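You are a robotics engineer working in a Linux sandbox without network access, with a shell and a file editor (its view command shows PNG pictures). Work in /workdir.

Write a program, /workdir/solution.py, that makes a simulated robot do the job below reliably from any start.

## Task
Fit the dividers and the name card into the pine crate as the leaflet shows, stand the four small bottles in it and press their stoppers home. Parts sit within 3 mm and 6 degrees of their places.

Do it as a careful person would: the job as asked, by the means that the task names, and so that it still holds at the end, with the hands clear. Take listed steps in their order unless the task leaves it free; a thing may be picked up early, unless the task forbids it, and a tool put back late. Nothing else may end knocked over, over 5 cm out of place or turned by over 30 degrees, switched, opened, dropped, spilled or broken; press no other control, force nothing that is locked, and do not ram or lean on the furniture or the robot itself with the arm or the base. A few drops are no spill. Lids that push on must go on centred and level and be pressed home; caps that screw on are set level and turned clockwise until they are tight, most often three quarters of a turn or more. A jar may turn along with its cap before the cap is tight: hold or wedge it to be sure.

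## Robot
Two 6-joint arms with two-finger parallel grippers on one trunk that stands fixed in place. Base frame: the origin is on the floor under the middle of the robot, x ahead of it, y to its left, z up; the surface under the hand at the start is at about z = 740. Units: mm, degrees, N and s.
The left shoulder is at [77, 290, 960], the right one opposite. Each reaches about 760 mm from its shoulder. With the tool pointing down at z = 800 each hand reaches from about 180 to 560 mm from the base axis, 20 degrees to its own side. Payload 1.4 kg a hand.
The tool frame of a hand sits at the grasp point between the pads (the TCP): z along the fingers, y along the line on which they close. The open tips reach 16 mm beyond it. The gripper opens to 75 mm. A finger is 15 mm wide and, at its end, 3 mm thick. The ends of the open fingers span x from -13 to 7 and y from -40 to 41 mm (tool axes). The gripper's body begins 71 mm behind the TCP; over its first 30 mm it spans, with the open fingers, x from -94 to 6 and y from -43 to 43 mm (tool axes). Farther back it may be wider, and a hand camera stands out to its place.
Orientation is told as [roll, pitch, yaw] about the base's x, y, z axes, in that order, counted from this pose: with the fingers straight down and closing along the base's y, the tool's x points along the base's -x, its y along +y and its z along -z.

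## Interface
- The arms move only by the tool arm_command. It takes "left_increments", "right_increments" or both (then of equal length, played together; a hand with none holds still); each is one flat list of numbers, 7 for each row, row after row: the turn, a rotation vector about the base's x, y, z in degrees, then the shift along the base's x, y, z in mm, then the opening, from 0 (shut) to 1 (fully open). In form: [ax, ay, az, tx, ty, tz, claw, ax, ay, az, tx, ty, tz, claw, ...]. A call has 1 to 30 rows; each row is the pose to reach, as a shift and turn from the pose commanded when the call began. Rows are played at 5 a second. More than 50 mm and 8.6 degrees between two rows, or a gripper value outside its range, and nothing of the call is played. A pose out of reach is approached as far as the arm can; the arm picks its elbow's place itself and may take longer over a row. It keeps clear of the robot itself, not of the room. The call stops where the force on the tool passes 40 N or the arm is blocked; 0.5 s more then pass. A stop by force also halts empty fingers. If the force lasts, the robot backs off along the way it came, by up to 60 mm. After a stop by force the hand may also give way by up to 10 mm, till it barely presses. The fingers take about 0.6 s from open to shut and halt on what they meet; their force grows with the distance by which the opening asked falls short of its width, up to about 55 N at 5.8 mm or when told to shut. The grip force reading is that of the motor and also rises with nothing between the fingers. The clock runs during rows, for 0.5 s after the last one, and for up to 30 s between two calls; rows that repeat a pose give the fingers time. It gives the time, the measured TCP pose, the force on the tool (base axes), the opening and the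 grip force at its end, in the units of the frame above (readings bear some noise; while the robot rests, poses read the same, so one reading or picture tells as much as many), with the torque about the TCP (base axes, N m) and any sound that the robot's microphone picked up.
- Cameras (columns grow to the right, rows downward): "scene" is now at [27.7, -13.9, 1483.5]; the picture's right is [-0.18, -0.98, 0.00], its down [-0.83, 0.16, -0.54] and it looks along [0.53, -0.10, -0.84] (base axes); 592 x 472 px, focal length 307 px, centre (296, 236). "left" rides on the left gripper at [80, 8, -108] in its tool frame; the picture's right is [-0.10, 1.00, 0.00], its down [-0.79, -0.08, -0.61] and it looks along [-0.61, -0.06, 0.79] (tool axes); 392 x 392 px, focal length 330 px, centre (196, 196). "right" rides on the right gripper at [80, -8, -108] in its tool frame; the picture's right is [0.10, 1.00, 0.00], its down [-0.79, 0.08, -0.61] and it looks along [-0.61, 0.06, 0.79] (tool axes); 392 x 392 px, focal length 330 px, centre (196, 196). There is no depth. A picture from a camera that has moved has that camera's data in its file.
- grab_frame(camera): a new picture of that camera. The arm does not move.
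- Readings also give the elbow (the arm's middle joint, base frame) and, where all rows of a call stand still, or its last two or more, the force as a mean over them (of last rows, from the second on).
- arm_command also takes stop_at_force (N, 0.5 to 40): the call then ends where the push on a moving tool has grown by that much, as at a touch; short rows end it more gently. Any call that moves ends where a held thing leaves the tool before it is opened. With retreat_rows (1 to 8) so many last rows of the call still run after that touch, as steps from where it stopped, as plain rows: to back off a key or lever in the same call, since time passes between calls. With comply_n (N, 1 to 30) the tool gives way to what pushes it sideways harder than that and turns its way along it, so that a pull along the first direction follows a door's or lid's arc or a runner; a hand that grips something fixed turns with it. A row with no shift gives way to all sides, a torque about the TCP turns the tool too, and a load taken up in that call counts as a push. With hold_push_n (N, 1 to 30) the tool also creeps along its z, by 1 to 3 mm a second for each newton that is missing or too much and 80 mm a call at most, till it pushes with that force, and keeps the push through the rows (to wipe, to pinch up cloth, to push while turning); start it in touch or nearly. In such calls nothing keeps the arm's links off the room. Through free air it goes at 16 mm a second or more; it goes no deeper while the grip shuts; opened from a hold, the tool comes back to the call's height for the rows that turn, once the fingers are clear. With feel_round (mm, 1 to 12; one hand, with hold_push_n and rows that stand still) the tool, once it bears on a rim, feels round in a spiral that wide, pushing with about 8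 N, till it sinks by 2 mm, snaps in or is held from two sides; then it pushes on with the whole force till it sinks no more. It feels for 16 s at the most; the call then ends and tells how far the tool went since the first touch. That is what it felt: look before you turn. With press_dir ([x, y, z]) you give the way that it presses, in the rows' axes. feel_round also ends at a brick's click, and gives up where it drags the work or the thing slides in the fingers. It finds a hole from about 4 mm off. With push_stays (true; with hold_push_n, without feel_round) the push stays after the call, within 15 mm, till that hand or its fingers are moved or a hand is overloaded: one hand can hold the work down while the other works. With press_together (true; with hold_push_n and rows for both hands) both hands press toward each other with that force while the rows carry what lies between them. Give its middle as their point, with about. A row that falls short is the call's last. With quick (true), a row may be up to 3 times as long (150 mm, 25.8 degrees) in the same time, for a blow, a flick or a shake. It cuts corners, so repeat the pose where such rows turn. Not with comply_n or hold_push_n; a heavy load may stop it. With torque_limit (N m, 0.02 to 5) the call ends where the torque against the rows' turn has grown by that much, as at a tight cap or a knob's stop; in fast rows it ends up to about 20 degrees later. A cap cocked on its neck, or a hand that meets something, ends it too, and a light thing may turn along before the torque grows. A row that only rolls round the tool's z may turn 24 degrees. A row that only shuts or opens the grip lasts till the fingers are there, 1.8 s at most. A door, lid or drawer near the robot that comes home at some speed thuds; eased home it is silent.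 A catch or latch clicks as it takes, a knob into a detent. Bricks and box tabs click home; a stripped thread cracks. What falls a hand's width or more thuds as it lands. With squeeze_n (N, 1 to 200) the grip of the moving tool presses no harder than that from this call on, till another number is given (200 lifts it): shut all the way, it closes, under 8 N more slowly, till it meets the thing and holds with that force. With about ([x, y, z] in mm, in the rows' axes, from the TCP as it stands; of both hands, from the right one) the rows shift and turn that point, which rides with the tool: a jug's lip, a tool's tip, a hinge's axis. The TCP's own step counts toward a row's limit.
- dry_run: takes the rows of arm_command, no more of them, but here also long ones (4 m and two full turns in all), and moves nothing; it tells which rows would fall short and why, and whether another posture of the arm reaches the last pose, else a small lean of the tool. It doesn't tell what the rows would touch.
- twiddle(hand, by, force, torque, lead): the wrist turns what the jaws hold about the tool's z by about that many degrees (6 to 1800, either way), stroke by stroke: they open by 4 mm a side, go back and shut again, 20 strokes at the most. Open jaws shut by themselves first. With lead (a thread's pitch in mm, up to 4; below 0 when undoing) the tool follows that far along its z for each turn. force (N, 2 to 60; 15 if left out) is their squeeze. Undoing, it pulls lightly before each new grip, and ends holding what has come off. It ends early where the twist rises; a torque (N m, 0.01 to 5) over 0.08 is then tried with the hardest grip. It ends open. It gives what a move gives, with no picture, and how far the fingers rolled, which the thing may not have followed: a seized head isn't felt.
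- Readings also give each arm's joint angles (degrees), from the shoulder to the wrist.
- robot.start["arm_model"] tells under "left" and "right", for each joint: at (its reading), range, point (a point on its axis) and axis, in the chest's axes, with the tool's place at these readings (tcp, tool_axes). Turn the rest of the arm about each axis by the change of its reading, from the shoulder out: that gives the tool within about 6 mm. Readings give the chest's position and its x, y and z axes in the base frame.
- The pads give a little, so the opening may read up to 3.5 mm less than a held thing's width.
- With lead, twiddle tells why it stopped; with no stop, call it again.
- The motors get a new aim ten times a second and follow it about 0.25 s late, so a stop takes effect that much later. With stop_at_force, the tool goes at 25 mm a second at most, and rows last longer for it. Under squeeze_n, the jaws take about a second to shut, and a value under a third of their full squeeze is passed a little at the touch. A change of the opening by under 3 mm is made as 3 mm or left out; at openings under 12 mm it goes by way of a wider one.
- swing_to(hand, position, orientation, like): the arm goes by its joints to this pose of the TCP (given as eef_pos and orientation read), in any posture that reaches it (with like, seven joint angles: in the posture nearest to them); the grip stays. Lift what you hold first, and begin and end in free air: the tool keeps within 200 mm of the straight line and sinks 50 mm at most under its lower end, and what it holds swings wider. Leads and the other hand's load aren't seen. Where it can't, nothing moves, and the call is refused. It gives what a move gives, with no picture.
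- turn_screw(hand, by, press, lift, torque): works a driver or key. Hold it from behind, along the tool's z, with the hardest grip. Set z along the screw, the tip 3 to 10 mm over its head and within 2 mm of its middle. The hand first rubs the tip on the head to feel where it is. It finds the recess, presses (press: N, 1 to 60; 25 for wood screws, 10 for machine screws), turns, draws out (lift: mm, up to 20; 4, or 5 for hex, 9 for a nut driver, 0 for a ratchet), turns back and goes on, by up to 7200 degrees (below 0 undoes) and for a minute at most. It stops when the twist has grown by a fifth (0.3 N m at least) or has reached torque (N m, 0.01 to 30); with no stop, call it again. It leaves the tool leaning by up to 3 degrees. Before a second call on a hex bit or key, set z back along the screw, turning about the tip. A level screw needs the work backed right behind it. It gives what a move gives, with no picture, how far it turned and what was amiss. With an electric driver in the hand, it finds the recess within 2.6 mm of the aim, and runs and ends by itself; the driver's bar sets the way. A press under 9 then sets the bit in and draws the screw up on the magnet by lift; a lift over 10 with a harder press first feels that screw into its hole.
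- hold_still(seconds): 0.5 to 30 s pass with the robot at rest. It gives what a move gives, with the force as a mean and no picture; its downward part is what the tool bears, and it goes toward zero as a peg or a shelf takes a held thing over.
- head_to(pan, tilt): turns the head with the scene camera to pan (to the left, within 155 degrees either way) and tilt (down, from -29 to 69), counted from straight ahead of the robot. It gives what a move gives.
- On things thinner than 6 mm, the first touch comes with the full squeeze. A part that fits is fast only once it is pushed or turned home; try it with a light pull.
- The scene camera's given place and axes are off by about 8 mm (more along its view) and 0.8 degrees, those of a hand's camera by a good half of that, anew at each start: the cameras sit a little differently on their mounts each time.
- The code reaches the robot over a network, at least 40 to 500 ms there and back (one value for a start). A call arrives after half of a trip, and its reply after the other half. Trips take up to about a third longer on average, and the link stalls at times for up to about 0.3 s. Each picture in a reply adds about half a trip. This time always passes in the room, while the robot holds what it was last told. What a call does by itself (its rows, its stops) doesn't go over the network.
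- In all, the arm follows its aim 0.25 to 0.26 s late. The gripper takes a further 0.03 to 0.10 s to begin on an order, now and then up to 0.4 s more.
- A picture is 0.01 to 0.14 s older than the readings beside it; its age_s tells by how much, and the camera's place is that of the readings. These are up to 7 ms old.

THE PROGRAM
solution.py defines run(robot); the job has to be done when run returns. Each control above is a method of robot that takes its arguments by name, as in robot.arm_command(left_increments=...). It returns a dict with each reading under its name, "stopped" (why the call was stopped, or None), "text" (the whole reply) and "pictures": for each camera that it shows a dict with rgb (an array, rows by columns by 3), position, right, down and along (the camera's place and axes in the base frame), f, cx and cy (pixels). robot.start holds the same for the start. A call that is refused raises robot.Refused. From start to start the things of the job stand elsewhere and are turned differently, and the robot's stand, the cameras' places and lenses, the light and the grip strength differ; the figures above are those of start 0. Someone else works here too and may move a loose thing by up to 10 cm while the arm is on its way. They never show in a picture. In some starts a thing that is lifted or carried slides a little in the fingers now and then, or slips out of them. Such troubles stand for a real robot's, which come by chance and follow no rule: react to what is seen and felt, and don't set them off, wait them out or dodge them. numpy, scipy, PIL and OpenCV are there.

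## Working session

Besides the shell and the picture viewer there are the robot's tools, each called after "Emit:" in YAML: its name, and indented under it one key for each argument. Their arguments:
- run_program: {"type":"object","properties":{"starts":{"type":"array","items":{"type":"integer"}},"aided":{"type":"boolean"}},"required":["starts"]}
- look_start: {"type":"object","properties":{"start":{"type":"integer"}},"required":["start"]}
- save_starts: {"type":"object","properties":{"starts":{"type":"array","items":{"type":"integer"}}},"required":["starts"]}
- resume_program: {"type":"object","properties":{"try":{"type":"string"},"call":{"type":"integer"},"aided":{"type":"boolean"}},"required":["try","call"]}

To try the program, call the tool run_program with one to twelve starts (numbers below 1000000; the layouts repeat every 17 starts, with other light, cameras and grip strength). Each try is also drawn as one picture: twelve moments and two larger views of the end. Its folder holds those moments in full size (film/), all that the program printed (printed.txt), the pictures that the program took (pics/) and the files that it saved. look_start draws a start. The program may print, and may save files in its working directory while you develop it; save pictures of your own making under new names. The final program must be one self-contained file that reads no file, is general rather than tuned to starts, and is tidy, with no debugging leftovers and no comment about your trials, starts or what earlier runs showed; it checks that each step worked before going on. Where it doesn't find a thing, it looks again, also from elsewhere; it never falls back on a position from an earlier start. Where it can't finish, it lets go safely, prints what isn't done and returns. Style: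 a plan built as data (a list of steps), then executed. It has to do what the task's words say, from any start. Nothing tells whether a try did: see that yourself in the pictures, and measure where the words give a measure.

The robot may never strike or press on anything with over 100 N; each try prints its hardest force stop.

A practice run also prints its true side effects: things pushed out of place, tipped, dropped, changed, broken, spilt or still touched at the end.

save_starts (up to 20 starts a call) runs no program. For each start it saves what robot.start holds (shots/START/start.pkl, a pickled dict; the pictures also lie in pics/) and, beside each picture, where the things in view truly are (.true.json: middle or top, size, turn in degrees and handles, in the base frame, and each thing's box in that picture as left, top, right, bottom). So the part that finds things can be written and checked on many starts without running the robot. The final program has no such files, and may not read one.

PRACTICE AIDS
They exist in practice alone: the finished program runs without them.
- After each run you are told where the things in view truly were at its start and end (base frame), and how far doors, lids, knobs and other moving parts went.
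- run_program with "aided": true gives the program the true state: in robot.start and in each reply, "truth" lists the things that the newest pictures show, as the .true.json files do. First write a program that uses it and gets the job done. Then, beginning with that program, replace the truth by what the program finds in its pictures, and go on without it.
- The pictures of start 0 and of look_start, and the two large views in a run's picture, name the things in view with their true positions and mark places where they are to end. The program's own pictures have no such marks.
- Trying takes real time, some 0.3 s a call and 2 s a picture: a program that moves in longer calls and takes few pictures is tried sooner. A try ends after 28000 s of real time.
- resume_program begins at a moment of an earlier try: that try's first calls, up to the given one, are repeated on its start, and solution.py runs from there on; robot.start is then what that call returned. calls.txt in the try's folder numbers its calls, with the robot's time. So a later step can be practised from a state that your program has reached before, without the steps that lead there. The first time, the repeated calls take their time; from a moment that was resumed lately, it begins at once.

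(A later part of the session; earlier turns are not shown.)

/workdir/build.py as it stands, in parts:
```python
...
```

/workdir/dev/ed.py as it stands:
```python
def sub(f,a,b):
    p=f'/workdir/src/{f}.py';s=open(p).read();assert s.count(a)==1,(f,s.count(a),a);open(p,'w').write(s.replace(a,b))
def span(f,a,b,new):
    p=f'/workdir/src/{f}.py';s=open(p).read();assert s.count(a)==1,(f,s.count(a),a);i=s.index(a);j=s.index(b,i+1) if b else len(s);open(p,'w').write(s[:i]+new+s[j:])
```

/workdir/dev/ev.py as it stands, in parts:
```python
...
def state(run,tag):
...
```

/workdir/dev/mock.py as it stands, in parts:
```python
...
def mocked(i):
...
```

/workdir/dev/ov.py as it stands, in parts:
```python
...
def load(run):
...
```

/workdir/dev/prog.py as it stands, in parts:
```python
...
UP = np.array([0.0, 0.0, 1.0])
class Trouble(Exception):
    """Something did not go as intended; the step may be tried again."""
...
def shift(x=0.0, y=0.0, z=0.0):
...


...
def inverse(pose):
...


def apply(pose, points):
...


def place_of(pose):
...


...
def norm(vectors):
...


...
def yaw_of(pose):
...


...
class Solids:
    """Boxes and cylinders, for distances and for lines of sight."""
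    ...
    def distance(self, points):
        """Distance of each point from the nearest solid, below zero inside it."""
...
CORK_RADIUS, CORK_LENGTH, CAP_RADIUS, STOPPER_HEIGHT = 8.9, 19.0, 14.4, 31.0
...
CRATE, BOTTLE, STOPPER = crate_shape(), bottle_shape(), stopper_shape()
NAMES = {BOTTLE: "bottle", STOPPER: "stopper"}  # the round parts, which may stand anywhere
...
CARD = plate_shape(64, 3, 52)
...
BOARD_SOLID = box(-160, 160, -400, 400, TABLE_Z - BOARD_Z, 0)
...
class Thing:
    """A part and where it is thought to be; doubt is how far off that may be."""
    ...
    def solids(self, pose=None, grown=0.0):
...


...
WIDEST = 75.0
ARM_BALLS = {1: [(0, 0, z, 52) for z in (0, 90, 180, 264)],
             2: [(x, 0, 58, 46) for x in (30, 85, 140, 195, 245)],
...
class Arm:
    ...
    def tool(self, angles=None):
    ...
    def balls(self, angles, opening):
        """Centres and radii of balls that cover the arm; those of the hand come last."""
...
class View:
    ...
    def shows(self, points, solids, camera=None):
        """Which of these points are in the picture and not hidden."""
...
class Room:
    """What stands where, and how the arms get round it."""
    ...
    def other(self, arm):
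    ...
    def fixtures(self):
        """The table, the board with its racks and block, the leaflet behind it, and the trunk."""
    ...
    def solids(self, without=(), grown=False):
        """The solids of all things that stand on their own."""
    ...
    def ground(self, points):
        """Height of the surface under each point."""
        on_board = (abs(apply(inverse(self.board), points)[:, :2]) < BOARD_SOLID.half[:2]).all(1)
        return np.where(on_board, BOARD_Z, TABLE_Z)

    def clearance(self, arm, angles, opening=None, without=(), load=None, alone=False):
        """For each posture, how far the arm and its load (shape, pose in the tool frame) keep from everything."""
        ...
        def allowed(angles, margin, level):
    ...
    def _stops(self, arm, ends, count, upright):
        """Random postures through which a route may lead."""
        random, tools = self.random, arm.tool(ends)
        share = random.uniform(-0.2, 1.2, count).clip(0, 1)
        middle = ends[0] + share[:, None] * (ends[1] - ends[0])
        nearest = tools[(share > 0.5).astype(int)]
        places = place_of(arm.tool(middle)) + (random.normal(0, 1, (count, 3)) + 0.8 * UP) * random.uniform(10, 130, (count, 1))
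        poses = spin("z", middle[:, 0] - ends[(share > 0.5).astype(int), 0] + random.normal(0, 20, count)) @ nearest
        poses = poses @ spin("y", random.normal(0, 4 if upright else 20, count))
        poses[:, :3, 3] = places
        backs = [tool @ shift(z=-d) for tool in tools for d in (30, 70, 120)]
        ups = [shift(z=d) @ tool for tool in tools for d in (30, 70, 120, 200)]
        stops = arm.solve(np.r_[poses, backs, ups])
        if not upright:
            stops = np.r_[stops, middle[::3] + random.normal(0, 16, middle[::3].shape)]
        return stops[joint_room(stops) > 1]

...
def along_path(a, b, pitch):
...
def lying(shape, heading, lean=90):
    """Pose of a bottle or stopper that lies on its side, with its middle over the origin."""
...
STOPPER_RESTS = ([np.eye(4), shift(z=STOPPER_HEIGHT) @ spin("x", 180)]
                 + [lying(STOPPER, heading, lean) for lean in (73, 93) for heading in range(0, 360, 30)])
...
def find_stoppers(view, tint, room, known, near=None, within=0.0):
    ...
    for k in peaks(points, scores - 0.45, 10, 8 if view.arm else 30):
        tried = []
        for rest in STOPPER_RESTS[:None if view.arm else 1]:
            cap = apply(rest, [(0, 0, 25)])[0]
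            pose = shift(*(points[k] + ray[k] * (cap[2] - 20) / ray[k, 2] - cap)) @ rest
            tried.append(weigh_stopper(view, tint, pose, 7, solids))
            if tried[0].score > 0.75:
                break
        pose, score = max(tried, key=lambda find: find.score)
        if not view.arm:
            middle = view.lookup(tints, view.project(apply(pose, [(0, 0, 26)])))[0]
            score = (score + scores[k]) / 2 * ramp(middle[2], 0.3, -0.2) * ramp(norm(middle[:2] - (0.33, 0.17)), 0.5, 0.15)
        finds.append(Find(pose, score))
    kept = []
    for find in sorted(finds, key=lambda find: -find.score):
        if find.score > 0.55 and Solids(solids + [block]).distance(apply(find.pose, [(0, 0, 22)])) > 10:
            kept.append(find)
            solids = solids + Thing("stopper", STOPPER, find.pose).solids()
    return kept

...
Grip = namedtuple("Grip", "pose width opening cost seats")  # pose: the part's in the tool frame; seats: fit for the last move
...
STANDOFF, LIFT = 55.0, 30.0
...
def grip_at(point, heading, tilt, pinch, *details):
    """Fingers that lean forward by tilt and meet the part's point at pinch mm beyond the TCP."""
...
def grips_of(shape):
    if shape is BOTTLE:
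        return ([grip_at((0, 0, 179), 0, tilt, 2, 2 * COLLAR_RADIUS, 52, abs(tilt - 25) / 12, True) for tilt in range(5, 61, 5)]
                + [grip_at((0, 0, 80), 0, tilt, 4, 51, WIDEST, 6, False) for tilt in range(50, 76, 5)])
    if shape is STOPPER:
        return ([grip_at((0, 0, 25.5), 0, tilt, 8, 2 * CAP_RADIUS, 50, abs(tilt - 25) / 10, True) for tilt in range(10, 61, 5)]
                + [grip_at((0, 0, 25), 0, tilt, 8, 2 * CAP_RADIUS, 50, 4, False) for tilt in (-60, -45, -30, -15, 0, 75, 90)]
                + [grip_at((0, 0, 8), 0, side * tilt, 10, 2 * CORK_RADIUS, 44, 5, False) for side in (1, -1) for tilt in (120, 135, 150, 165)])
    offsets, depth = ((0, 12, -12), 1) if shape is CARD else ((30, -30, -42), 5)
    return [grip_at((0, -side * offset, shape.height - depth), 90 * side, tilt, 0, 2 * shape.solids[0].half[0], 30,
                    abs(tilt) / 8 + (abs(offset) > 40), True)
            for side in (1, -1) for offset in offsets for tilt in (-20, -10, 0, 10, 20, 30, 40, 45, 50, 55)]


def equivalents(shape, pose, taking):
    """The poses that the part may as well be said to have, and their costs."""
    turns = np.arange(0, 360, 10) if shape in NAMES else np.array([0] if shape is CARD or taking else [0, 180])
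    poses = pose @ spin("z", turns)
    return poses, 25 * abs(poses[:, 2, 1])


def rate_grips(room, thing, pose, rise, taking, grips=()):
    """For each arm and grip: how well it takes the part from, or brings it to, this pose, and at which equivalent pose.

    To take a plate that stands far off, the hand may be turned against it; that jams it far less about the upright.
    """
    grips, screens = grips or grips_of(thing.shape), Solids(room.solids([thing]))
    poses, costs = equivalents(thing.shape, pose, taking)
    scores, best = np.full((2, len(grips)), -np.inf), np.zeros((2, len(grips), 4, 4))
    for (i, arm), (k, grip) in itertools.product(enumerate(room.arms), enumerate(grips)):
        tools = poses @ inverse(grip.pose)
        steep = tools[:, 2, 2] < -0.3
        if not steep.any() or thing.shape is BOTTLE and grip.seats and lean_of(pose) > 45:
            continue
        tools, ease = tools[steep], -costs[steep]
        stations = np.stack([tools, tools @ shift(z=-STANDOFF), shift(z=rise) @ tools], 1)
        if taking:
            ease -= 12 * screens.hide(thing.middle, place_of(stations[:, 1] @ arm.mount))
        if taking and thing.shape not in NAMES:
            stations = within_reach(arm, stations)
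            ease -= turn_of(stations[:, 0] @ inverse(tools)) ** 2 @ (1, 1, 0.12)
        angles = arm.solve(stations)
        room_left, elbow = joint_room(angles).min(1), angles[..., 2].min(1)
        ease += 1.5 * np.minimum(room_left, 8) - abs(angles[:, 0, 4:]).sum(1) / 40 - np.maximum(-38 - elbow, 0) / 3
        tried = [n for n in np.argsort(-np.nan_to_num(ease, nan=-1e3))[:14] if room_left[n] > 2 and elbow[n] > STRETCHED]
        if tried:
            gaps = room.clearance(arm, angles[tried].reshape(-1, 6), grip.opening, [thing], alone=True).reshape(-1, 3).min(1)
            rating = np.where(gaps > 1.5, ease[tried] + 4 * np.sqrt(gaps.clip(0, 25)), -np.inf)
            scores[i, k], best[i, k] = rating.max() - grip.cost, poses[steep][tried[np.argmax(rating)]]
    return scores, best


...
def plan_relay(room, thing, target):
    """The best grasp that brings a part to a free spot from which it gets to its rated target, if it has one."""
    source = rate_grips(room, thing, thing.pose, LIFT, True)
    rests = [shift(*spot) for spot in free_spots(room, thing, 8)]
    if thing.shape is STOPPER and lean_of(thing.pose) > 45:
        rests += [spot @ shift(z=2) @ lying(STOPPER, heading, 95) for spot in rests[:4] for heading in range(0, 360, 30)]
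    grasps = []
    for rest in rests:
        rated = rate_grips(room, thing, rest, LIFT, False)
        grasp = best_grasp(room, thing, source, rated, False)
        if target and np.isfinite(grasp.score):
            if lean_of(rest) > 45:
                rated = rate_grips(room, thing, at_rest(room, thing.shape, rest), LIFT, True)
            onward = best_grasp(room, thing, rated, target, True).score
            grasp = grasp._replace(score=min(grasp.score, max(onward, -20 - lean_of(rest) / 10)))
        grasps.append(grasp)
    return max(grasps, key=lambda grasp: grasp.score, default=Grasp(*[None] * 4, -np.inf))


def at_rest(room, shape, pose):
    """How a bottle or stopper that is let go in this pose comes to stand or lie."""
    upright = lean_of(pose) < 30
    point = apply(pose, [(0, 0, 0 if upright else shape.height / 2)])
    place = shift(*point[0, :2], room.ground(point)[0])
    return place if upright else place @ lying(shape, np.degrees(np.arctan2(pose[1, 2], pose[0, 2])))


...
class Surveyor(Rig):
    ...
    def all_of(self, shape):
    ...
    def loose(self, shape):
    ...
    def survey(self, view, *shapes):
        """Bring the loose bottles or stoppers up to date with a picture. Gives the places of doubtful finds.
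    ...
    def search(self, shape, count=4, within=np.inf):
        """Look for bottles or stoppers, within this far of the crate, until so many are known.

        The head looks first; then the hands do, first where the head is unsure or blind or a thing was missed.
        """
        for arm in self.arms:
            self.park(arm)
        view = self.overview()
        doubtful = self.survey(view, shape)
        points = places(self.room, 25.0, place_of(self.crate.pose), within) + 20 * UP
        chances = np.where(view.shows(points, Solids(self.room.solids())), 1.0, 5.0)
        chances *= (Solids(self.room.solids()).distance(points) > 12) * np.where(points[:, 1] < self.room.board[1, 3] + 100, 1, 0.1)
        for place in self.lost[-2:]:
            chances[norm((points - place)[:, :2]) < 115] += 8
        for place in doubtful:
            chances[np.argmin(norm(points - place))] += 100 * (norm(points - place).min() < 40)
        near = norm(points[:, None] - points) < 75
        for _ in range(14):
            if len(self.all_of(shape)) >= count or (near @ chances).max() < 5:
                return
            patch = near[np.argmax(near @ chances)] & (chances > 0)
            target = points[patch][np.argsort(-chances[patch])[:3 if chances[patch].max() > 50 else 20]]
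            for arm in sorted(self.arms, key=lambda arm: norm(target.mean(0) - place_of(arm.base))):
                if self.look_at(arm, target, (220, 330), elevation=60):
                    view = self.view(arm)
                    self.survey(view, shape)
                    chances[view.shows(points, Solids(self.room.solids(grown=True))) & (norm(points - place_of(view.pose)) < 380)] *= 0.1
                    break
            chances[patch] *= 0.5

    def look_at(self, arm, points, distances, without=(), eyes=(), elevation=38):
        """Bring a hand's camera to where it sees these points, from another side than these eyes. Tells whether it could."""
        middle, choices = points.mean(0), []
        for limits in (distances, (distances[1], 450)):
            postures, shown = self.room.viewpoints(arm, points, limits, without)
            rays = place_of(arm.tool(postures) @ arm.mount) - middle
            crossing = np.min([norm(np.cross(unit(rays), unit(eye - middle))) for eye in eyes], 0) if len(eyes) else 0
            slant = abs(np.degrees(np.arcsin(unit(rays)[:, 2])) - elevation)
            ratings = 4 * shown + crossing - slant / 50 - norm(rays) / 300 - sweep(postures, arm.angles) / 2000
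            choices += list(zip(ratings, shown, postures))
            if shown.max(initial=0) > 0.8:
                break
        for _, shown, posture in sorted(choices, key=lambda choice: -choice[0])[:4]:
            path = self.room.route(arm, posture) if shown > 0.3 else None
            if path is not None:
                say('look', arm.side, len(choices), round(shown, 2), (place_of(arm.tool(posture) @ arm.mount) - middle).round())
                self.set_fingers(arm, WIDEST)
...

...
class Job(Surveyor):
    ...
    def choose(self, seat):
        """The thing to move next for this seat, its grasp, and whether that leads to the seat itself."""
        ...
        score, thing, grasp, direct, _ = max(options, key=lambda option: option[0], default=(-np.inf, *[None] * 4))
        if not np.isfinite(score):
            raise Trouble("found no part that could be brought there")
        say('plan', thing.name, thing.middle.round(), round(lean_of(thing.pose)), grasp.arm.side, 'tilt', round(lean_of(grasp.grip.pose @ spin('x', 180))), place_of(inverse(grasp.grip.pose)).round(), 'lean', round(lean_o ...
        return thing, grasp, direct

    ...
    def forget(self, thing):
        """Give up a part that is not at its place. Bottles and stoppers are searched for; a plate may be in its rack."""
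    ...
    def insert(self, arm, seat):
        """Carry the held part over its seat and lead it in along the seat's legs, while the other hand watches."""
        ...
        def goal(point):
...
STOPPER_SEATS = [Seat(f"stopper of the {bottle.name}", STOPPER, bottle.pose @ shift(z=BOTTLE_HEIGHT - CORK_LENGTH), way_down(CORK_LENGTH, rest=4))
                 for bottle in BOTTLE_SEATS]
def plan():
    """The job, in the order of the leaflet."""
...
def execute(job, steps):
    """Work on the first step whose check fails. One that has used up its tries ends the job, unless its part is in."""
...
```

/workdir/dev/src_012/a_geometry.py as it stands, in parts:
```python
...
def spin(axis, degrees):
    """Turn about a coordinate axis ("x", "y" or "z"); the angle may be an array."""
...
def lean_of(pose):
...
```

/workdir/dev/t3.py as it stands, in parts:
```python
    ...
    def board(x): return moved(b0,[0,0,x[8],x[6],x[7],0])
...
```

View /workdir/v/s.png

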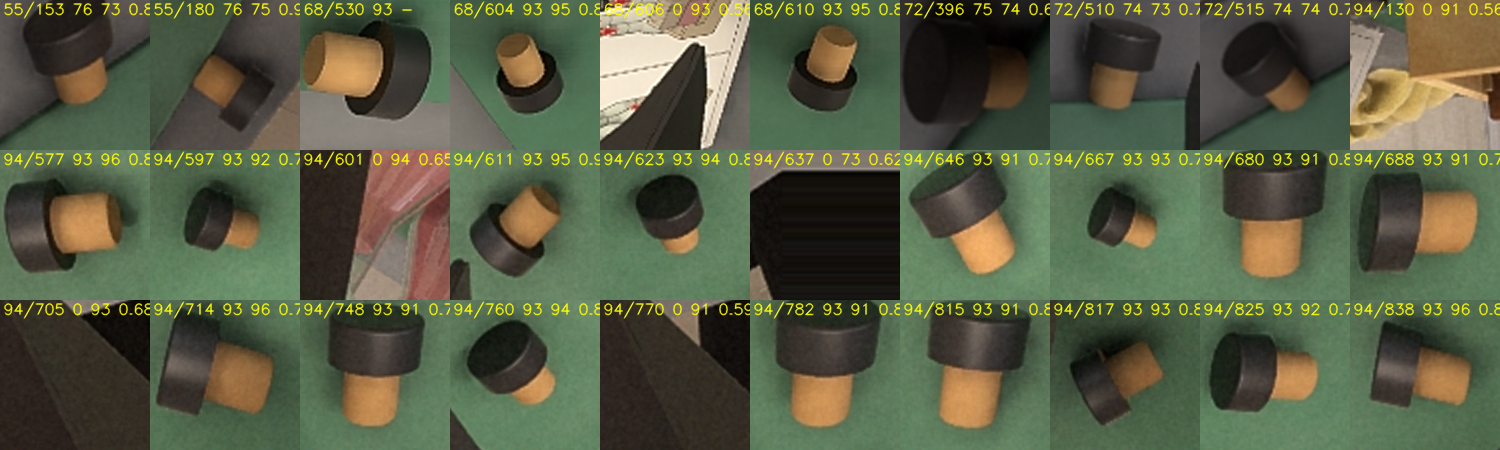

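```bash
cd /workdir; python3 - <<'E'
import sys;sys.path.insert(0,'dev')
from ed import *
sub('e1_room','''        """Height of the surface under each point."""
        on_board = (abs(apply(inverse(self.board), points)[:, :2]) < BOARD_SOLID.half[:2]).all(1)''','''        """Height of the surface on which a thing at each point stands."""
        on_board = (abs(apply(inverse(self.board), points)[:, :2]) < BOARD_SOLID.half[:2] + 4).all(1)''')
sub('e2_finding','''        pose, score = max(tried, key=lambda find: find.score)
        if not view.arm:
''','''        pose, score = max(tried, key=lambda find: find.score)
        if not view.arm:
            pose = shift(*ray[k] * (room.ground(place_of(pose)[None])[0] - pose[2, 3]) / ray[k, 2]) @ pose
''')
sub('g_grasps','lying(STOPPER, heading, 95)','lying(STOPPER, heading, 93)')
span('h_survey','''        for place in doubtful:
''','''    def look_at(''','''        near = norm(points[:, None] - points) < 75
        for _ in range(14):
            for place in doubtful:
                chances[np.argmin(norm(points - place))] += 100 * (norm(points - place).min() < 40)
            if len(self.all_of(shape)) >= count or (near @ chances).max() < 5:
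                return
            patch, doubtful = near[np.argmax(near @ chances)] & (chances > 0), []
            target = points[patch][np.argsort(-chances[patch])[:3 if chances[patch].max() > 50 else 20]]
            for arm in sorted(self.arms, key=lambda arm: norm(target.mean(0) - place_of(arm.base))):
                if self.look_at(arm, target, (220, 330), elevation=60):
                    view = self.view(arm)
                    doubtful = self.survey(view, shape)
                    chances[view.shows(points, Solids(self.room.solids(grown=True))) & (norm(points - place_of(view.pose)) < 380)] *= 0.1
                    break
            chances[patch] *= 0.5

''')
sub('i_job','''        if not np.isfinite(score):
            raise Trouble("found no part that could be brought there")''','''        if not np.isfinite(score):
            for thing in self.loose(shape):
                self.forget(thing)
            raise Trouble("found no part that could be brought there")''')
E
python3 build.py; cd dev; cat > t47.py <<'E'
"""can a stopper that was moved near the full crate be planned?"""
from ev import *
from multiprocessing import Pool
def work(a):
    run,tag,x,y,rest=a
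    job,=state(run,tag);room=job.room
    room.things=[t for t in room.things if t.shape is not STOPPER or t.seat]
    p=apply(room.board,[(x,y,0)]);p[:,2]=room.ground(p)
    th=Thing('stopper',STOPPER,shift(*p[0])@STOPPER_RESTS[rest],6);room.things.append(th)
    job.search=lambda *a,**k:None
    try:
        t0=time.time();thing,grasp,direct=job.choose(STOPPER_SEATS[2]);return a,round(grasp.score),direct,round(time.time()-t0)
    except Trouble: return a,None,rate_grips(room,th,th.pose,LIFT,True)[0].max(),0
if __name__=='__main__':
    rng=np.random.default_rng(1);A=[]
    prog.say=lambda *a:None
    for x,y in [(28,-106),(-30,-110),(60,-115),(0,-125),(-105,0),(-105,-50),(-100,-95),(105,-40),(100,-100),(120,-150),(-45,-395),(-60,-280),(-125,-340),(8,-340),(150,-200),(-170,-200),(100,-430)]:
        for rest in (0,1,rng.integers(2,14),rng.integers(14,26)): A.append(('012_start92','509_step',x,y,int(rest)))
    with Pool(2) as p: R=p.map(work,A,1)
    for k in range(0,len(R),4): print(R[k][0][2:4],[(r[0][4],r[1],'D' if r[2] is True else 'R' if r[2] is False else r[2],r[3]) for r in R[k:k+4]])
E
OMP_NUM_THREADS=1 timeout 560 python3 t47.py
```

```text
2066 lines
(28, -106) [(0, 30, 'D', 1), (1, 18, 'R', 10), (7, None, np.float64(-inf), 0), (20, None, np.float64(-inf), 0)]
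(-30, -110) [(0, 30, 'D', 1), (1, 21, 'R', 11), (11, 17, 'D', 1), (25, 13, 'R', 11)]
(60, -115) [(0, 30, 'D', 1), (1, 18, 'R', 11), (2, 11, 'R', 10), (15, 14, 'R', 11)]
(0, -125) [(0, 30, 'D', 1), (1, 21, 'R', 11), (11, 23, 'D', 0), (25, 15, 'R', 12)]
(-105, 0) [(0, 28, 'D', 1), (1, 20, 'R', 11), (4, None, np.float64(-inf), 0), (17, None, np.float64(-inf), 0)]
(-105, -50) [(0, 30, 'D', 1), (1, 22, 'R', 11), (12, None, np.float64(-inf), 0), (19, 19, 'D', 0)]
(-100, -95) [(0, 32, 'D', 1), (1, 21, 'R', 12), (5, None, np.float64(-inf), 0), (23, 20, 'R', 12)]
(105, -40) [(0, None, np.float64(-inf), 0), (1, None, np.float64(-inf), 0), (5, None, np.float64(-inf), 0), (18, None, np.float64(-inf), 0)]
(100, -100) [(0, 28, 'D', 1), (1, 3, 'R', 11), (9, 12, 'R', 10), (20, None, np.float64(-inf), 0)]
(120, -150) [(0, 30, 'D', 0), (1, -29, 'R', 9), (3, None, np.float64(-inf), 0), (14, 14, 'R', 11)]
(-45, -395) [(0, 20, 'R', 3), (1, -29, 'R', 10), (12, 11, 'D', 10), (23, 24, 'D', 0)]
(-60, -280) [(0, 28, 'D', 0), (1, -29, 'R', 10), (12, None, np.float64(-inf), 0), (20, None, np.float64(-inf), 0)]
(-125, -340) [(0, 32, 'R', 3), (1, None, np.float64(19.704415690375285), 0), (11, None, np.float64(-inf), 0), (17, None, np.float64(-inf), 0)]
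(8, -340) [(0, 29, 'D', 1), (1, -29, 'R', 9), (7, None, np.float64(-inf), 0), (23, None, np.float64(-inf), 0)]
(150, -200) [(0, 30, 'D', 0), (1, -29, 'R', 11), (3, None, np.float64(-inf), 0), (17, None, np.float64(-inf), 0)]
(-170, -200) [(0, 30, 'D', 1), (1, -29, 'R', 11), (3, 16, 'D', 0), (19, 12, 'R', 12)]
(100, -430) [(0, 29, 'D', 0), (1, -29, 'R', 12), (13, 22, 'R', 11), (15, 15, 'R', 12)]
```

```bash
cd /workdir; python3 - <<'E'
import sys;sys.path.insert(0,'dev')
from ed import *
sub('g_grasps','''                + [grip_at((0, 0, 25), 0, tilt, 8, 2 * CAP_RADIUS, 50, 4, False) for tilt in (-60, -45, -30, -15, 0, 75, 90)]
                + [grip_at((0, 0, 8), 0, side * tilt, 10, 2 * CORK_RADIUS, 44, 5, False) for side in (1, -1) for tilt in (120, 135, 150, 165)])
''','''                + [grip_at((0, 0, 25), 0, tilt, 8, 2 * CAP_RADIUS, 41, 4, False) for tilt in range(-135, 136, 15)]
                + [grip_at((0, 0, 8), 0, side * tilt, 10, 2 * CORK_RADIUS, 44, 5, False) for side in (1, -1) for tilt in (135, 150, 165)]
                + [Grip(shift(z=10) @ spin("x", side * 90) @ shift(z=-STOPPER_HEIGHT / 2), STOPPER_HEIGHT, 46, 9, False) for side in (1, -1)])
''')
span('g_grasps','def equivalents(','def rate_grips(','''def equivalents(shape, pose, grip, taking):
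    """The poses that the part may as well be said to have. A stopper that is gripped end to end comes level."""
    if shape is STOPPER and abs(grip.pose[1, 2]) > 0.5 and 45 < lean_of(pose) < 135:
        pose = shift(*apply(pose, [(0, 0, STOPPER_HEIGHT / 2)])[0]) @ spin("z", heading_of(pose)) @ spin("y", 90) @ shift(z=-STOPPER_HEIGHT / 2)
    return pose @ spin("z", np.arange(0, 360, 10) if shape in NAMES else np.array([0] if shape is CARD or taking else [0, 180]))


''')
sub('g_grasps','''    poses, costs = equivalents(thing.shape, pose, taking)
''','')
sub('g_grasps','''        tools = poses @ inverse(grip.pose)
''','''        poses = equivalents(thing.shape, pose, grip, taking)
        tools = poses @ inverse(grip.pose)
''')
sub('g_grasps','tools, ease = tools[steep], -costs[steep]','tools, ease = tools[steep], -25 * abs(tools[steep, 2, 1])')
sub('g_grasps','lying(shape, np.degrees(np.arctan2(pose[1, 2], pose[0, 2])))','lying(shape, heading_of(pose))')
E
grep -n "def lean_of" -A6 src/a_geometry.py
```

```text
108:def lean_of(pose):
109-    return float(np.degrees(np.arccos(np.clip(pose[2, 2], -1, 1))))
110-
111-
112-def yaw_of(pose):
113-    return float(np.degrees(np.arctan2(pose[1, 0], pose[0, 0])))
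114-
```

```bash
cd /workdir; grep -n "yaw_of" src/*.py dev/x_try.py | cut -c1-120; python3 - <<'E'
import sys;sys.path.insert(0,'dev')
from ed import *
sub('a_geometry','''def yaw_of(pose):
    return float(np.degrees(np.arctan2(pose[1, 0], pose[0, 0])))
''','''def heading_of(pose):
    """The direction in which the pose's z axis leans."""
    return float(np.degrees(np.arctan2(pose[1, 2], pose[0, 2])))
''')
E
cat dev/x_try.py; cat build.py
```

```text
src/a_geometry.py:112:def yaw_of(pose):
def body(robot):
    job=resumed(robot) or Job(robot);steps=plan()
    execute(job,steps);finish(job,steps)
run=harness(body)
"""build.py [final | names of dev parts]: dev/prog.py always; solution.py when given arguments"""
import glob,sys,re
src=''.join(open(f).read() for f in sorted(glob.glob('/workdir/src/*.py')))
stubs='\n\ndef say(*a): pass\ndef DEBUG(*a): pass\ndef TRUTH(*a): pass\ndef SAVE(*a): pass\n'
open('/workdir/dev/prog.py','w').write(src+stubs+open('/workdir/dev/state.py').read())
clean=re.sub(r'(?m)^ *(say|DEBUG|TRUTH|SAVE)\(.*\n','',src)
if sys.argv[1:]==['final']: open('/workdir/solution.py','w').write(clean)
elif len(sys.argv)>1:
    open('/workdir/solution.py','w').write(src+''.join('\n\n'+open(f'/workdir/dev/{n}.py').read() for n in ['state','harness']+sys.argv[1:]))
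print(len(clean.splitlines()),'lines')
```

```bash
cd /workdir; grep -n "yaw_of" dev/harness.py dev/mock.py dev/state.py | cut -c1-80; sed -i 's/yaw_of(\([^)]*\))/float(turn_of(\1)[2])/' dev/harness.py; grep -n "turn_of" dev/harness.py | cut -c1-260; python3 build.py; cd dev; cat > t48.py <<'E'
"""source feasibility of moved stoppers: t48.py count"""
from ev import *
from multiprocessing import Pool
def layouts():
    L={}
    for f in sorted(glob.glob('/workdir/shots/*/pics/*scene.true.json')):
        import json
        T=json.load(open(f));T=T if isinstance(T,list) else T.get('things') or T.get('truth')
        c=next(np.array(t['centre'])+(5,0,-35) for t in T if 'bottle crate' in t['name'])
        L[int(f.split('/')[3])%17]=(c,[np.array(t['centre'])-c for t in T if 'stopper' in t['name'] and 'centre' in t])
    return L
def work(a):
    c,x,y,rest=a
    job,=state('012_start92','509_step');room=job.room
    d=shift(*(c[:2]-room.board[:2,3]))
    room.things=[t for t in room.things if t.shape is not STOPPER or t.seat];room.board=d@room.board
    for t in room.things: t.pose=d@t.pose
    p=apply(room.board,[(x,y,0)]);p[:,2]=room.ground(p)
    th=Thing('stopper',STOPPER,shift(*p[0])@STOPPER_RESTS[rest],6)
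    S=Solids(room.solids()+room.fixtures()[1:4]+room.fixtures()[5:])
    B=apply(th.pose,STOPPER.balls[:,:3])
    if (S.distance(B)-STOPPER.balls[:,3]).min()<2: return None
    room.things.append(th)
    s=rate_grips(room,th,th.pose,LIFT,True)[0]
    return a,s[:,:-2].max(),s.max()
if __name__=='__main__':
    rng=np.random.default_rng(1);A=[];L=layouts();print(len(L))
    for k in range(int(sys.argv[1])):
        c,S=L[rng.choice(list(L))];s=S[rng.integers(len(S))];a=rng.uniform(0,6.3);r=rng.uniform(60,100)
        x,y=s[0]+r*np.cos(a),s[1]+r*np.sin(a)
        if -200<x<200: A.append((c,round(x),round(y),int(rng.integers(2,26))))
    with Pool(2) as p: R=[r for r in p.map(work,A,1) if r]
    print(len(R),'without end grips',sum(not np.isfinite(r[1]) for r in R),'with',sum(not np.isfinite(r[2]) for r in R))
    for r in R:
        if not np.isfinite(r[2]): print(r[0][0][:2],r[0][1:3],'heading',(r[0][3]-2)%12*30,'lean',73 if r[0][3]<14 else 93)
E
OMP_NUM_THREADS=1 timeout 560 python3 t48.py 400
```

```text
dev/harness.py:53:    if norm(t['centre']-o-mine)<150: say('  truth',thing.name,
53:    if norm(t['centre']-o-mine)<150: say('  truth',thing.name,t['centre']-o,'tilt',t['tilt'],'yaw',t['yaw'],'| err',(mine-t['centre']+o).round(1),'lean %.1f yaw %.1f'%(lean_of(thing.pose),float(turn_of(inverse(job.crate.pose)[2])@thing.pose)),'| crate',c['c
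2068 linesTraceback (most recent call last):
  File "/workdir/dev/t48.py", line 27, in <module>
    rng=np.random.default_rng(1);A=[];L=layouts();print(len(L))
                                        ~~~~~~~^^
  File "/workdir/dev/t48.py", line 9, in layouts
    c=next(np.array(t['centre'])+(5,0,-35) for t in T if 'bottle crate' in t['name'])
StopIteration
```

```bash
cd /workdir; sed -i 's/float(turn_of(inverse(job.crate.pose)\[2\])@thing.pose))/float(turn_of(inverse(job.crate.pose)@thing.pose)[2]))/' dev/harness.py; sed -n 53p dev/harness.py | cut -c150-330; cd dev; sed -i "s/        c=next(np.array(t\['centre'\])+(5,0,-35) for t in T if 'bottle crate' in t\['name'\])/        c=next((np.array(t['centre'])+(5,0,-35) for t in T if 'bottle crate' in t['name']),None)\n        if c is None: continue/" t48.py; OMP_NUM_THREADS=1 timeout 560 python3 t48.py 400
```

```text
an %.1f yaw %.1f'%(lean_of(thing.pose),float(turn_of(inverse(job.crate.pose)@thing.pose)[2])),'| crate',c['centre'],c['yaw'],c['tilt'])
15
305 without end grips 40 with 30
[435.  90.] (196, -297) heading 240 lean 93
[435.  40.] (95, 9) heading 150 lean 73
[485.  40.] (-129, -404) heading 180 lean 93
[485. 140.] (184, -195) heading 240 lean 73
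[435.  40.] (110, -80) heading 240 lean 93
[435. 140.] (-166, -100) heading 210 lean 93
[435.  40.] (-87, -406) heading 330 lean 73
[435. 140.] (15, -356) heading 210 lean 93
[435.  90.] (-26, -406) heading 210 lean 73
[485. 190.] (-170, -268) heading 300 lean 93
[435. 190.] (-184, 46) heading 330 lean 73
[435.  90.] (104, -411) heading 120 lean 93
[535. 140.] (88, -416) heading 180 lean 93
[435.  90.] (188, -200) heading 30 lean 93
[535. 140.] (142, -118) heading 30 lean 73
[435.  40.] (186, -23) heading 330 lean 73
[485. 140.] (147, -98) heading 240 lean 93
[435.  90.] (164, -372) heading 300 lean 93
[535. 140.] (128, -163) heading 330 lean 93
[435. 140.] (9, -322) heading 60 lean 73
[485. 140.] (106, -84) heading 120 lean 93
[485. 140.] (-164, -204) heading 30 lean 93
[435. 190.] (-183, 55) heading 330 lean 93
[535. 140.] (150, -189) heading 180 lean 93
[435. 140.] (-98, -32) heading 0 lean 73
[435. 190.] (-71, -411) heading 90 lean 73
[485.  40.] (169, -260) heading 180 lean 93
[535. 140.] (118, -91) heading 300 lean 73
[435. 140.] (-28, -406) heading 150 lean 73
[485. 140.] (-164, -204) heading 330 lean 73
```

```bash
cd /workdir; for r in runs/009* runs/01[012]*; do b=$(basename $r); grep -B3 "TROUBLE the .* is not where" $r/say.txt | grep -m1 "truth" | sed "s/^/$b /" | cut -c1-130; done
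```

```text
010_start51 [78 202s]   truth short divider [ 70. 230.  37.] tilt 0 yaw -90.0 | err [ 1.  -0.3  0. ] lean 0.0 yaw -0.0 | crate [48
010_start52 [88 222s]   truth short divider [ 20. 246.  45.] tilt 9 yaw -78.0 | err [ 46.4 -11.4  -4.1] lean 4.3 yaw -0.0 | crate 
010_start53 [29 84s]   truth long divider [-20. 230.  37.] tilt 0 yaw -90.0 | err [2.1 0.2 0. ] lean 0.0 yaw -0.0 | crate [530.0, 
010_start55 [781 1392s]   truth stopper [-175. -133.    4.] tilt 74 yaw 150.0 | err [-13.5  -1.9   2.5] lean 0.0 yaw -0.3 | crate 
010_start57 [360 717s]   truth bottle [-138. -531.   16.] tilt 90 yaw 2.0 | err [-7.5 41.5  0.6] lean 90.0 yaw -89.8 | crate [480.
010_start59 [94 241s]   truth short divider [ 74. 231.  45.] tilt 10 yaw -91.0 | err [-6.2  5.  -7.4] lean 5.6 yaw 0.3 | crate [54
010_start60 [139 352s]   truth stopper [ 98. -54.  15.] tilt 0 yaw -117.0 | err [ 1.2  0.3 -0.5] lean 0.0 yaw -0.6 | crate [430.0,
010_start61 [119 266s]   truth name card [-174.  216.   -2.] tilt 77 yaw -93.0 | err [73.  15.5 57. ] lean 0.4 yaw 0.1 | crate [43
010_start65 [78 186s]   truth short divider [ 73. 235.  45.] tilt 10 yaw -91.0 | err [-2.6 -0.9 -3.9] lean 4.9 yaw 0.2 | crate [52
011_start68 [530 1134s]   truth stopper [ 113. -239.   15.] tilt 93 yaw 174.0 | err [-16.  -63.7  -0.2] lean 0.0 yaw -0.3 | crate 
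011_start72 [396 844s]   truth stopper [-175. -133.    4.] tilt 75 yaw 149.0 | err [-5.7 10.9 -3. ] lean 0.1 yaw 0.3 | crate [480.
011_start77 [254 646s]   truth bottle [ 114. -509.   16.] tilt 90 yaw 151.0 | err [-6.   1.3  1.1] lean 90.0 yaw -110.7 | crate [4
012_start90 [329 804s]   truth bottle [-137. -384.   95.] tilt 0 yaw -4.0 | err [ 1.8 -4.6  2.7] lean 0.1 yaw -0.4 | crate [430.0,
012_start92 [505 1186s]   truth stopper [  28. -106.   15.] tilt 93 yaw 45.0 | err [ 62.3 -58.   -0.6] lean 0.0 yaw -0.1 | crate [
012_start94 [532 1226s]   truth stopper [  24. -204.   15.] tilt 93 yaw -17.0 | err [26.3 62.  -0.1] lean 0.0 yaw -1.3 | crate [43
012_start96 [342 800s]   truth stopper [-120.   -9.   15.] tilt 0 yaw 85.0 | err [-3.8  2.   2.5] lean 0.2 yaw 0.2 | crate [430.0,
012_start98 [368 895s]   truth stopper [ -94. -269.   13.] tilt 71 yaw 27.0 | err [-49.4  52.    2.1] lean 0.0 yaw -0.4 | crate [4
```

```bash
cd /workdir/dev; sed -n 1,200p mock.py | head -80; (OMP_NUM_THREADS=1 timeout 570 python3 mock.py 0 1 2 3 4 5 6 7 8 > /tmp/m1.txt 2>&1 &  OMP_NUM_THREADS=1 timeout 570 python3 mock.py 9 10 11 12 13 14 15 16 > /tmp/m2.txt 2>&1; wait); cat /tmp/m1.txt /tmp/m2.txt | cut -c1-330
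```

```text
# kinematic mock without vision, to catch plain errors and to check planning
import sys,pickle,json,glob,time,os;sys.path.insert(0,'/workdir/dev')
import off,prog
from prog import *
from t19 import setup
class Mock:
    Refused=RuntimeError
    def __init__(s,i):
        s.start=pickle.load(open(f'/workdir/shots/{i}/start.pkl','rb'));s.state=dict(s.start);s.n=0
        s.pose={h:Arm(h,s.start).reading for h in ('left','right')}
    def arm_command(s,**k):
        s.n+=1
        for a in s.job.arms:
            h=a.side
            if h+'_increments' in k:
                r=np.reshape(k[h+'_increments'],(-1,7));assert len(r)<=30 and np.isfinite(r).all()
                s.pose[h]=P=moved(s.pose[h],r[-1,:6]);s.state['time_s']+=.5+.2*len(r);s.state[h+'_gripper_width']=r[-1,6]*75 or s.width
                q=joint_angles(a.base,P);q=2*q-s.job.lead(a,q);P=joint_frames(a.base,q)[6]
                s.state[h+'_eef_pos']=P[:3,3];s.state[h+'_orientation']=Rotation.from_matrix((P@inverse(FINGERS_DOWN))[:3,:3]).as_euler('xyz',degrees=True)
        return dict(s.state,heard='snap' if getattr(s,'pressing',0) else None)
    def head_to(s,**k): return dict(s.state)
    def grab_frame(s,camera): s.n+=1;return dict(pictures=s.start['pictures'])
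def mocked(i):
    job=Job(Mock(i));job.robot.job=job;_,room=setup(i+17);job.room.board,job.room.things=room.board,room.things;job.crate=room.things[0]
    for a in job.arms: job.follow(a,[a.angles,PARKED*(a.sign,1,1,1,1,1)]);a.doubt=2;a.tint=0
    return job
Job.gauge=lambda s,*a,**k:True
Job.survey=lambda s,*a,**k:[]
prog.weigh_stopper=lambda *a:Find(0,1)
_take=Job.take
def take(s,t,g,l): s.robot.width=g.grip.width;s.robot.pressing=0;_take(s,t,g,l)
Job.take=take
_press=Job.press
def press(s,seat): s.robot.pressing=1;s.occupant(seat).pose=s.place(seat);_press(s,seat)
Job.press=press
Job.lower=lambda s,arm:(s.glide(arm,[shift(z=-6)@arm.tool(arm.goal)]),s.release(arm))
if __name__=='__main__':
  for i in map(int,sys.argv[1:]):
    out=[]
    def say(*a):
        if a[0]=='plan': out.append(f'{a[1][:2]} {a[4][0]}{a[6]}'+(f'^{a[9]}' if a[9] else '')+f':{a[11]}'+('' if a[12]=='direct' else f'>{a[12][0][:2]}{a[12][1] or ""}'))
        if a[0]=='closed' and abs(a[5][:3]).max()>.4: out[-1]+=' tw%s'%a[5][:3].round(1)
        if a[0]=='look': out[-1]+=f' {a[3]*10:.0f}'
        if a[0] in('RETRY','TROUBLE'): out.append(str(a))
    prog.say=say
    job=mocked(i);t=time.time();steps=plan()
    execute(job,steps);finish(job,steps)
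    print(i,' | '.join(out),'||',job.robot.n,'calls %.0f %.0f'%(job.robot.state['time_s'],time.time()-t),flush=True)
Trouble in 'stand the front left bottle in the crate': no free way for the right arm
The crate is complete.
0 lo l20:35 9 | bo r25:40>[ 495. -200.] | sh l30:29 9 | na l0:27 9 | bo r50:39 10 7 | bo r45:39 9 9 | bo r45:37 | ('TROUBLE', Trouble('no free way for the right arm')) | bo l45:38 9 8 | bo r35:39 8 8 | st l30:32 9 | st r40:31 9 | st r35:30 10 | st r30:32 9 7 8 || 415 calls 772 42
The crate is complete.
1 lo l40:29 10 | bo r25:41>[ 425. -215.] | sh l45:12 tw[6.  0.3 2.6] 9 | na l20:25 9 | bo r60:38 9 7 | bo r50:38 9 8 | bo r50:38 9 8 | bo r40:39 8 8 | st l40:29 10 | st l45:30 10 | st r45:26 10 | st r35:31 9 8 8 || 392 calls 718 42
The crate is complete.
2 lo l20:34 10 | sh l40:14 tw[-5.   0.4 -2.3] 9 | na l0:27 9 | bo l45:39 10 9 | bo r60:36 9 9 | bo r60:33 8 7 | bo r50^90:26>[485. -55.] | bo l35:38 8 7 | st l40:30 10 | st l50:21 10 | st r25:33>[425. -25.] | st l25:33 10 | st r45:28 9 8 8 || 408 calls 771 45
The crate is complete.
3 lo l0:39 10 | sh l10:34 9 | na l0:27 9 | bo l35:40 9 8 | bo r50:39 9 9 | bo l60:38 9 8 | bo r40:34 8 8 | st l40:25 10 | st l25:33 10 | st l25:32 10 | st r35:28 9 7 8 || 368 calls 684 48
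The crate is complete.
4 lo l0:39 10 | sh l20:31 9 | na l10:24 9 | bo l30:41 9 9 | bo r60:38 9 9 | bo l55:38 9 8 | bo r45:36 8 8 | st l25:33 10 | st l40:31 10 | st r50:29 10 | st r90^90:22>[448. -17.]93 | st l50^90:22 10 8 8 || 393 calls 745 56
The crate is complete.
5 lo l0:39 10 | sh l20:32 9 | na l0:27 9 | bo l25:41 9 9 | bo l35:39 9 8 | bo l60:35 9 9 | bo r35:36 8 8 | st l25:33 10 | st l30:32 10 | st l25:33 10 | st r25:32 10 7 8 || 372 calls 695 42
The crate is complete.
6 lo l0:39 10 | sh l10:24 9 | na l10:25 9 | bo l25:42 9 8 | bo l40:37 9 7 | bo l60:38 9 8 | bo r50^90:26>[ 600. -110.] | bo l60:35 9 7 | st l25:33 10 | st l25:33 10 | st l25:33 10 | st r135^180:13>[383. -18.]93 | st r60^90:13 9 8 8 || 408 calls 789 85
The crate is complete.
7 lo l10:37 10 | sh l20:31 9 | na l0:27 9 | bo l30:39 9 9 | bo r50:38 9 9 | bo l55:37 9 8 | bo r40:38 8 8 | st l25:33 10 | st l30:32 10 | st r45:30 10 | st r45:19>[ 570. -240.] | st r35:32 10 7 8 || 386 calls 703 36
The crate is complete.
8 lo l20:34 10 | bo l35:40>[470. -55.] | sh l40:14 tw[-5.   0.4 -2.3] 9 | na l0:27 9 | bo l40:40 10 9 | bo r60:36 9 9 | bo l50:38 8 8 | bo r55:37 8 8 | st l35:31 10 | st l35:32 10 | st r25:33>[425. -25.] | st l25:33 10 | st r45:28 10 8 8 || 409 calls 764 41
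The crate is complete.
9 lo l0:39 10 | sh l10:29 9 | na l0:27 9 | st r20:14>[ 415. -170.] | bo l40:38 10 9 | bo r35:39 9 8 | bo r35:35 9 7 | bo r65^90:16>[ 520. -305.] | bo r25:39 8 8 | st l25:33 10 | st r30:32 10 | st r30:32 10 | st r25:32 10 7 8 || 411 calls 784 44
The crate is complete.
10 lo l0:39 9 | sh l10:33 9 | na l0:27 9 | bo l45:38 10 9 | bo r40:40 8 9 | bo l55:38 9 8 | bo r55^90:26>[ 490. -120.] | bo r35:36 8 8 | st l25:32 10 | st r35:32 10 | st l35:31 10 | st r25:32 10 7 8 || 392 calls 739 41
Trouble in 'put in the stopper of the back left bottle': no free way for the left arm
The crate is complete.
11 lo l0:39 10 | sh l0:34 9 | na l0:27 9 | bo l25:41 9 9 | bo l25:40 9 8 | bo l20:41 9 8 | bo l55:36 9 8 | st l50:26 | ('TROUBLE', Trouble('no free way for the left arm')) | st l25:33 10 | st l25:33 10 | st l35:27 10 | st r40:29 10 8 8 || 392 calls 757 66
The crate is complete.
12 lo l0:39 10 | sh l30:30 9 | na l0:27 9 | bo l40:40 10 9 | bo l40:38 9 7 | bo l45:39 9 8 | bo r45:36 8 8 | st l25:32 10 | st l25:32 10 | st r50:26 10 | st r40:31 9 8 8 || 370 calls 693 36
The crate is complete.
13 lo l20:35 10 | bo r15:40>[ 435. -155.] | sh l30:29 9 | na l0:27 9 | bo l45:39 9 9 | bo r45:39 9 9 | bo r45:37 9 8 | bo r35:39 8 8 | st l30:32 9 | st l35:32 10 | st r35:31 10 | st r30:32 10 7 8 || 394 calls 736 36
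The crate is complete.
14 lo l45:29 10 | sh l50:17 tw[4.2 0.3 1.6] 9 | na l30:25 9 | bo r55:38 9 7 | bo r45:39 9 9 | bo r45:39 8 8 | bo r35:39 8 8 | st l45:30 10 | st r40:31 10 | st r40:31 10 | st r30:32 10 7 8 || 374 calls 691 31
The crate is complete.
15 lo l30:33 9 | sh l40:14 tw[-5.   0.4 -2.3] 9 | na l0:27 9 | bo l40:40 10 9 | bo l50:36 9 7 | bo l55:37 9 8 | bo r55:37 8 8 | st l35:32 10 | st l35:32 10 | st l30:32 10 | st l45:30 10 8 7 || 373 calls 716 37
The crate is complete.
16 lo l0:39 10 | sh l10:33 9 | na l0:27 9 | bo l25:40 9 9 | bo r40:40 9 9 | bo l60:38 9 8 | bo r65^90:25>[ 520. -270.] | bo r35:36 8 8 | st l25:33 10 | st l25:33 10 | st r35:30 10 | st r45:21>[ 520. -240.] | st r25:32 10 7 8 || 406 calls 756 43
```

```bash
cd /workdir/dev; cat > t49.py <<'E'
from mock import *
_route=Room.route
def route(s,arm,goal):
    p=_route(s,arm,goal)
    if p is None:
        load=arm.held and (arm.held.shape,arm.grip);e=np.array([arm.angles,goal])
        print('NO',arm.side,bool(load),e.round(),place_of(arm.tool(e)).round(),s.clearance(arm,e,load=load),s.clearance(arm,e,load=load,alone=True),'other',s.other(arm).angles.round())
        l=along_path(e[0],e[1],40);print(s.clearance(arm,l,load=load).round())
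        pickle.dump((arm.side,goal),open('/tmp/goal.pkl','wb'))
    return p
Room.route=route
prog.say=lambda *a:None
job=mocked(int(sys.argv[1]));steps=plan();execute(job,steps)
E
(OMP_NUM_THREADS=1 python3 t49.py 0 > /tmp/m1.txt & OMP_NUM_THREADS=1 python3 t49.py 11 > /tmp/m2.txt; wait); cat /tmp/m1.txt /tmp/m2.txt
```

```text
NO right True [[ 23.  47. -37.  35.  -2.   2.]
 [ 44.  31. -26.  40.  -3.   3.]] [[ 613.  -70.  956.]
 [ 451.   73. 1026.]] [27.32 11.31] [27.32 11.31] other [ 55.  -0. -10.  80.   0.   0.]
[ 15.  -9. -26. -21. -15.  11.]
Trouble in 'stand the front left bottle in the crate': no free way for the right arm
NO left True [[ -8.   3.  70. -19. -37.  39.]
 [-11.  -3.  28.  16.   0.  -1.]] [[312. 187. 808.]
 [458. 226. 992.]] [24.11 14.5 ] [24.11 14.5 ] other [ 36.  39. -40.  70.  18. -85.]
[  4. -13. -18. -20. -11.  -2.  -8. -12.  14.]
NO left True [[ -8.   3.  70. -19. -37.  39.]
 [-11.  -3.  28.  16.   0.  -1.]] [[312. 187. 808.]
 [458. 226. 992.]] [24.11 14.5 ] [24.11 14.5 ] other [-55.   0. -10.  80.   0.  -0.]
[  4. -13. -18. -20. -11.  -2.  -8. -12.  14.]
Trouble in 'put in the stopper of the back left bottle': no free way for the left arm
```

```bash
cd /workdir; python3 - <<'E'
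import sys;sys.path.insert(0,'dev')
from ed import *
sub('c_arm','''{1: [(0, 0, z, 52) for z in (0, 90, 180, 264)],''','''{1: [(0, 0, 0, 43)] + [(0, 0, z, 52) for z in (90, 180, 264)],''')
sub('e1_room','''        places = place_of(arm.tool(middle)) + (random.normal(0, 1, (count, 3)) + 0.8 * UP) * random.uniform(10, 130, (count, 1))
''','''        strays = random.normal(0, 1, (count, 3)) + UP * random.uniform(0, 1.2, (count, 1))
        places = place_of(arm.tool(middle)) + strays * random.uniform(10, 110 + count / 10, (count, 1))
''')
sub('g_grasps','''        ease += 1.5 * np.minimum(room_left, 8) - abs(angles[:, 0, 4:]).sum(1) / 40 - np.maximum(-38 - elbow, 0) / 3
''','''        ease += 1.5 * np.minimum(room_left, 8) - abs(angles[:, 0, 4:]).sum(1) / 40 - np.maximum(abs(angles[..., 2] - 6) - 44, 0).max(1) / 3
''')
E
python3 build.py; cd dev; cat > t50.py <<'E'
from mock import *
# route success rates on two hard cases
import copy
_route=Room.route;hard=[]
def route(s,arm,goal):
    t=time.time();p=_route(s,arm,goal);dt=time.time()-t
    if dt>2.0 or p is None:
        ok=[]
        for k in range(3):
            t=time.time();ok.append((_route(s,arm,goal) is not None,round(time.time()-t,1)))
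        print('hard',arm.side,arm.held and arm.held.name,place_of(arm.tool(np.array([arm.angles,goal]))).round().tolist(),p is not None,round(dt,1),ok,flush=True)
    return p
Room.route=route
prog.say=lambda *a:None
for i in sys.argv[1:]:
    print(i);job=mocked(int(i));steps=plan();execute(job,steps)
E
(OMP_NUM_THREADS=1 timeout 560 python3 t50.py 0 13 2 8 > /tmp/m1.txt & OMP_NUM_THREADS=1 timeout 560 python3 t50.py 11 12 1 14 > /tmp/m2.txt; wait); cat /tmp/m1.txt /tmp/m2.txt
```

```text
2069 lines
0
13
2
hard right bottle [[575.0, -185.0, 955.0], [501.0, 173.0, 1025.0]] True 2.0 [(True, 6.7), (True, 1.5), (True, 2.4)]
8
11
hard left stopper [[312.0, 185.0, 810.0], [460.0, 226.0, 993.0]] False 7.7 [(True, 0.4), (True, 0.7), (True, 0.3)]
12
1
14
```

```bash
cd /workdir/dev; cat > t51.py <<'E'
from mock import *
_route=Room.route;_sp=prog.shortest_path
def route(s,arm,goal):
    if arm.held and arm.held.name=='stopper':
        def sp(nodes,allowed):
            n=[0]
            def al(a): n[0]+=1;return allowed(a)
            p=_sp(nodes,al);out.append((len(nodes),n[0],None if p is None else len(p)));return p
        prog.shortest_path=sp
        for k in range(12):
            out=[];p=_route(s,arm,goal);print(out,flush=True)
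        print(p.round(),place_of(arm.tool(p)).round())
        sys.exit()
    return _route(s,arm,goal)
Room.route=route
prog.say=lambda *a:None
job=mocked(11);steps=plan();execute(job,steps)
E
OMP_NUM_THREADS=1 python3 t51.py
```

```text
[(50, 49, None), (142, 184, None), (134, 178, None), (301, 201, None), (464, 226, None), (457, 211, None), (447, 210, None)]
[(52, 69, 4)]
[(52, 133, 5)]
[(50, 67, 5)]
[(49, 48, None), (154, 180, None), (119, 182, None), (286, 199, None), (457, 217, None), (456, 223, None), (440, 207, None)]
[(50, 48, 4)]
[(53, 52, None), (126, 174, None), (128, 191, None), (312, 210, None), (440, 211, None), (469, 218, None), (464, 241, None)]
[(57, 145, 5)]
[(51, 50, None), (139, 178, None), (139, 176, 4)]
[(45, 44, None), (123, 163, 4)]
[(41, 41, None), (138, 186, None), (136, 177, None), (288, 211, None), (462, 230, None), (476, 218, None), (469, 224, None)]
[(52, 163, 6)]
[[-18.   1.  62.  -4. -18.  27.]
 [-20.  -6.  60.   8. -20.  33.]
 [-23. -15.  49.  28.  -8.  13.]
 [-18. -18.  27.  51. -18.  27.]
 [-11.   4.   6.  44.   0.  -1.]
 [-11.   8.   8.  39.   0.  -1.]] [[ 312.  185.  810.]
 [ 293.  179.  832.]
 [ 298.  186.  901.]
 [ 312.  185. 1010.]
 [ 443.  229. 1018.]
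 [ 460.  226.  993.]]
```

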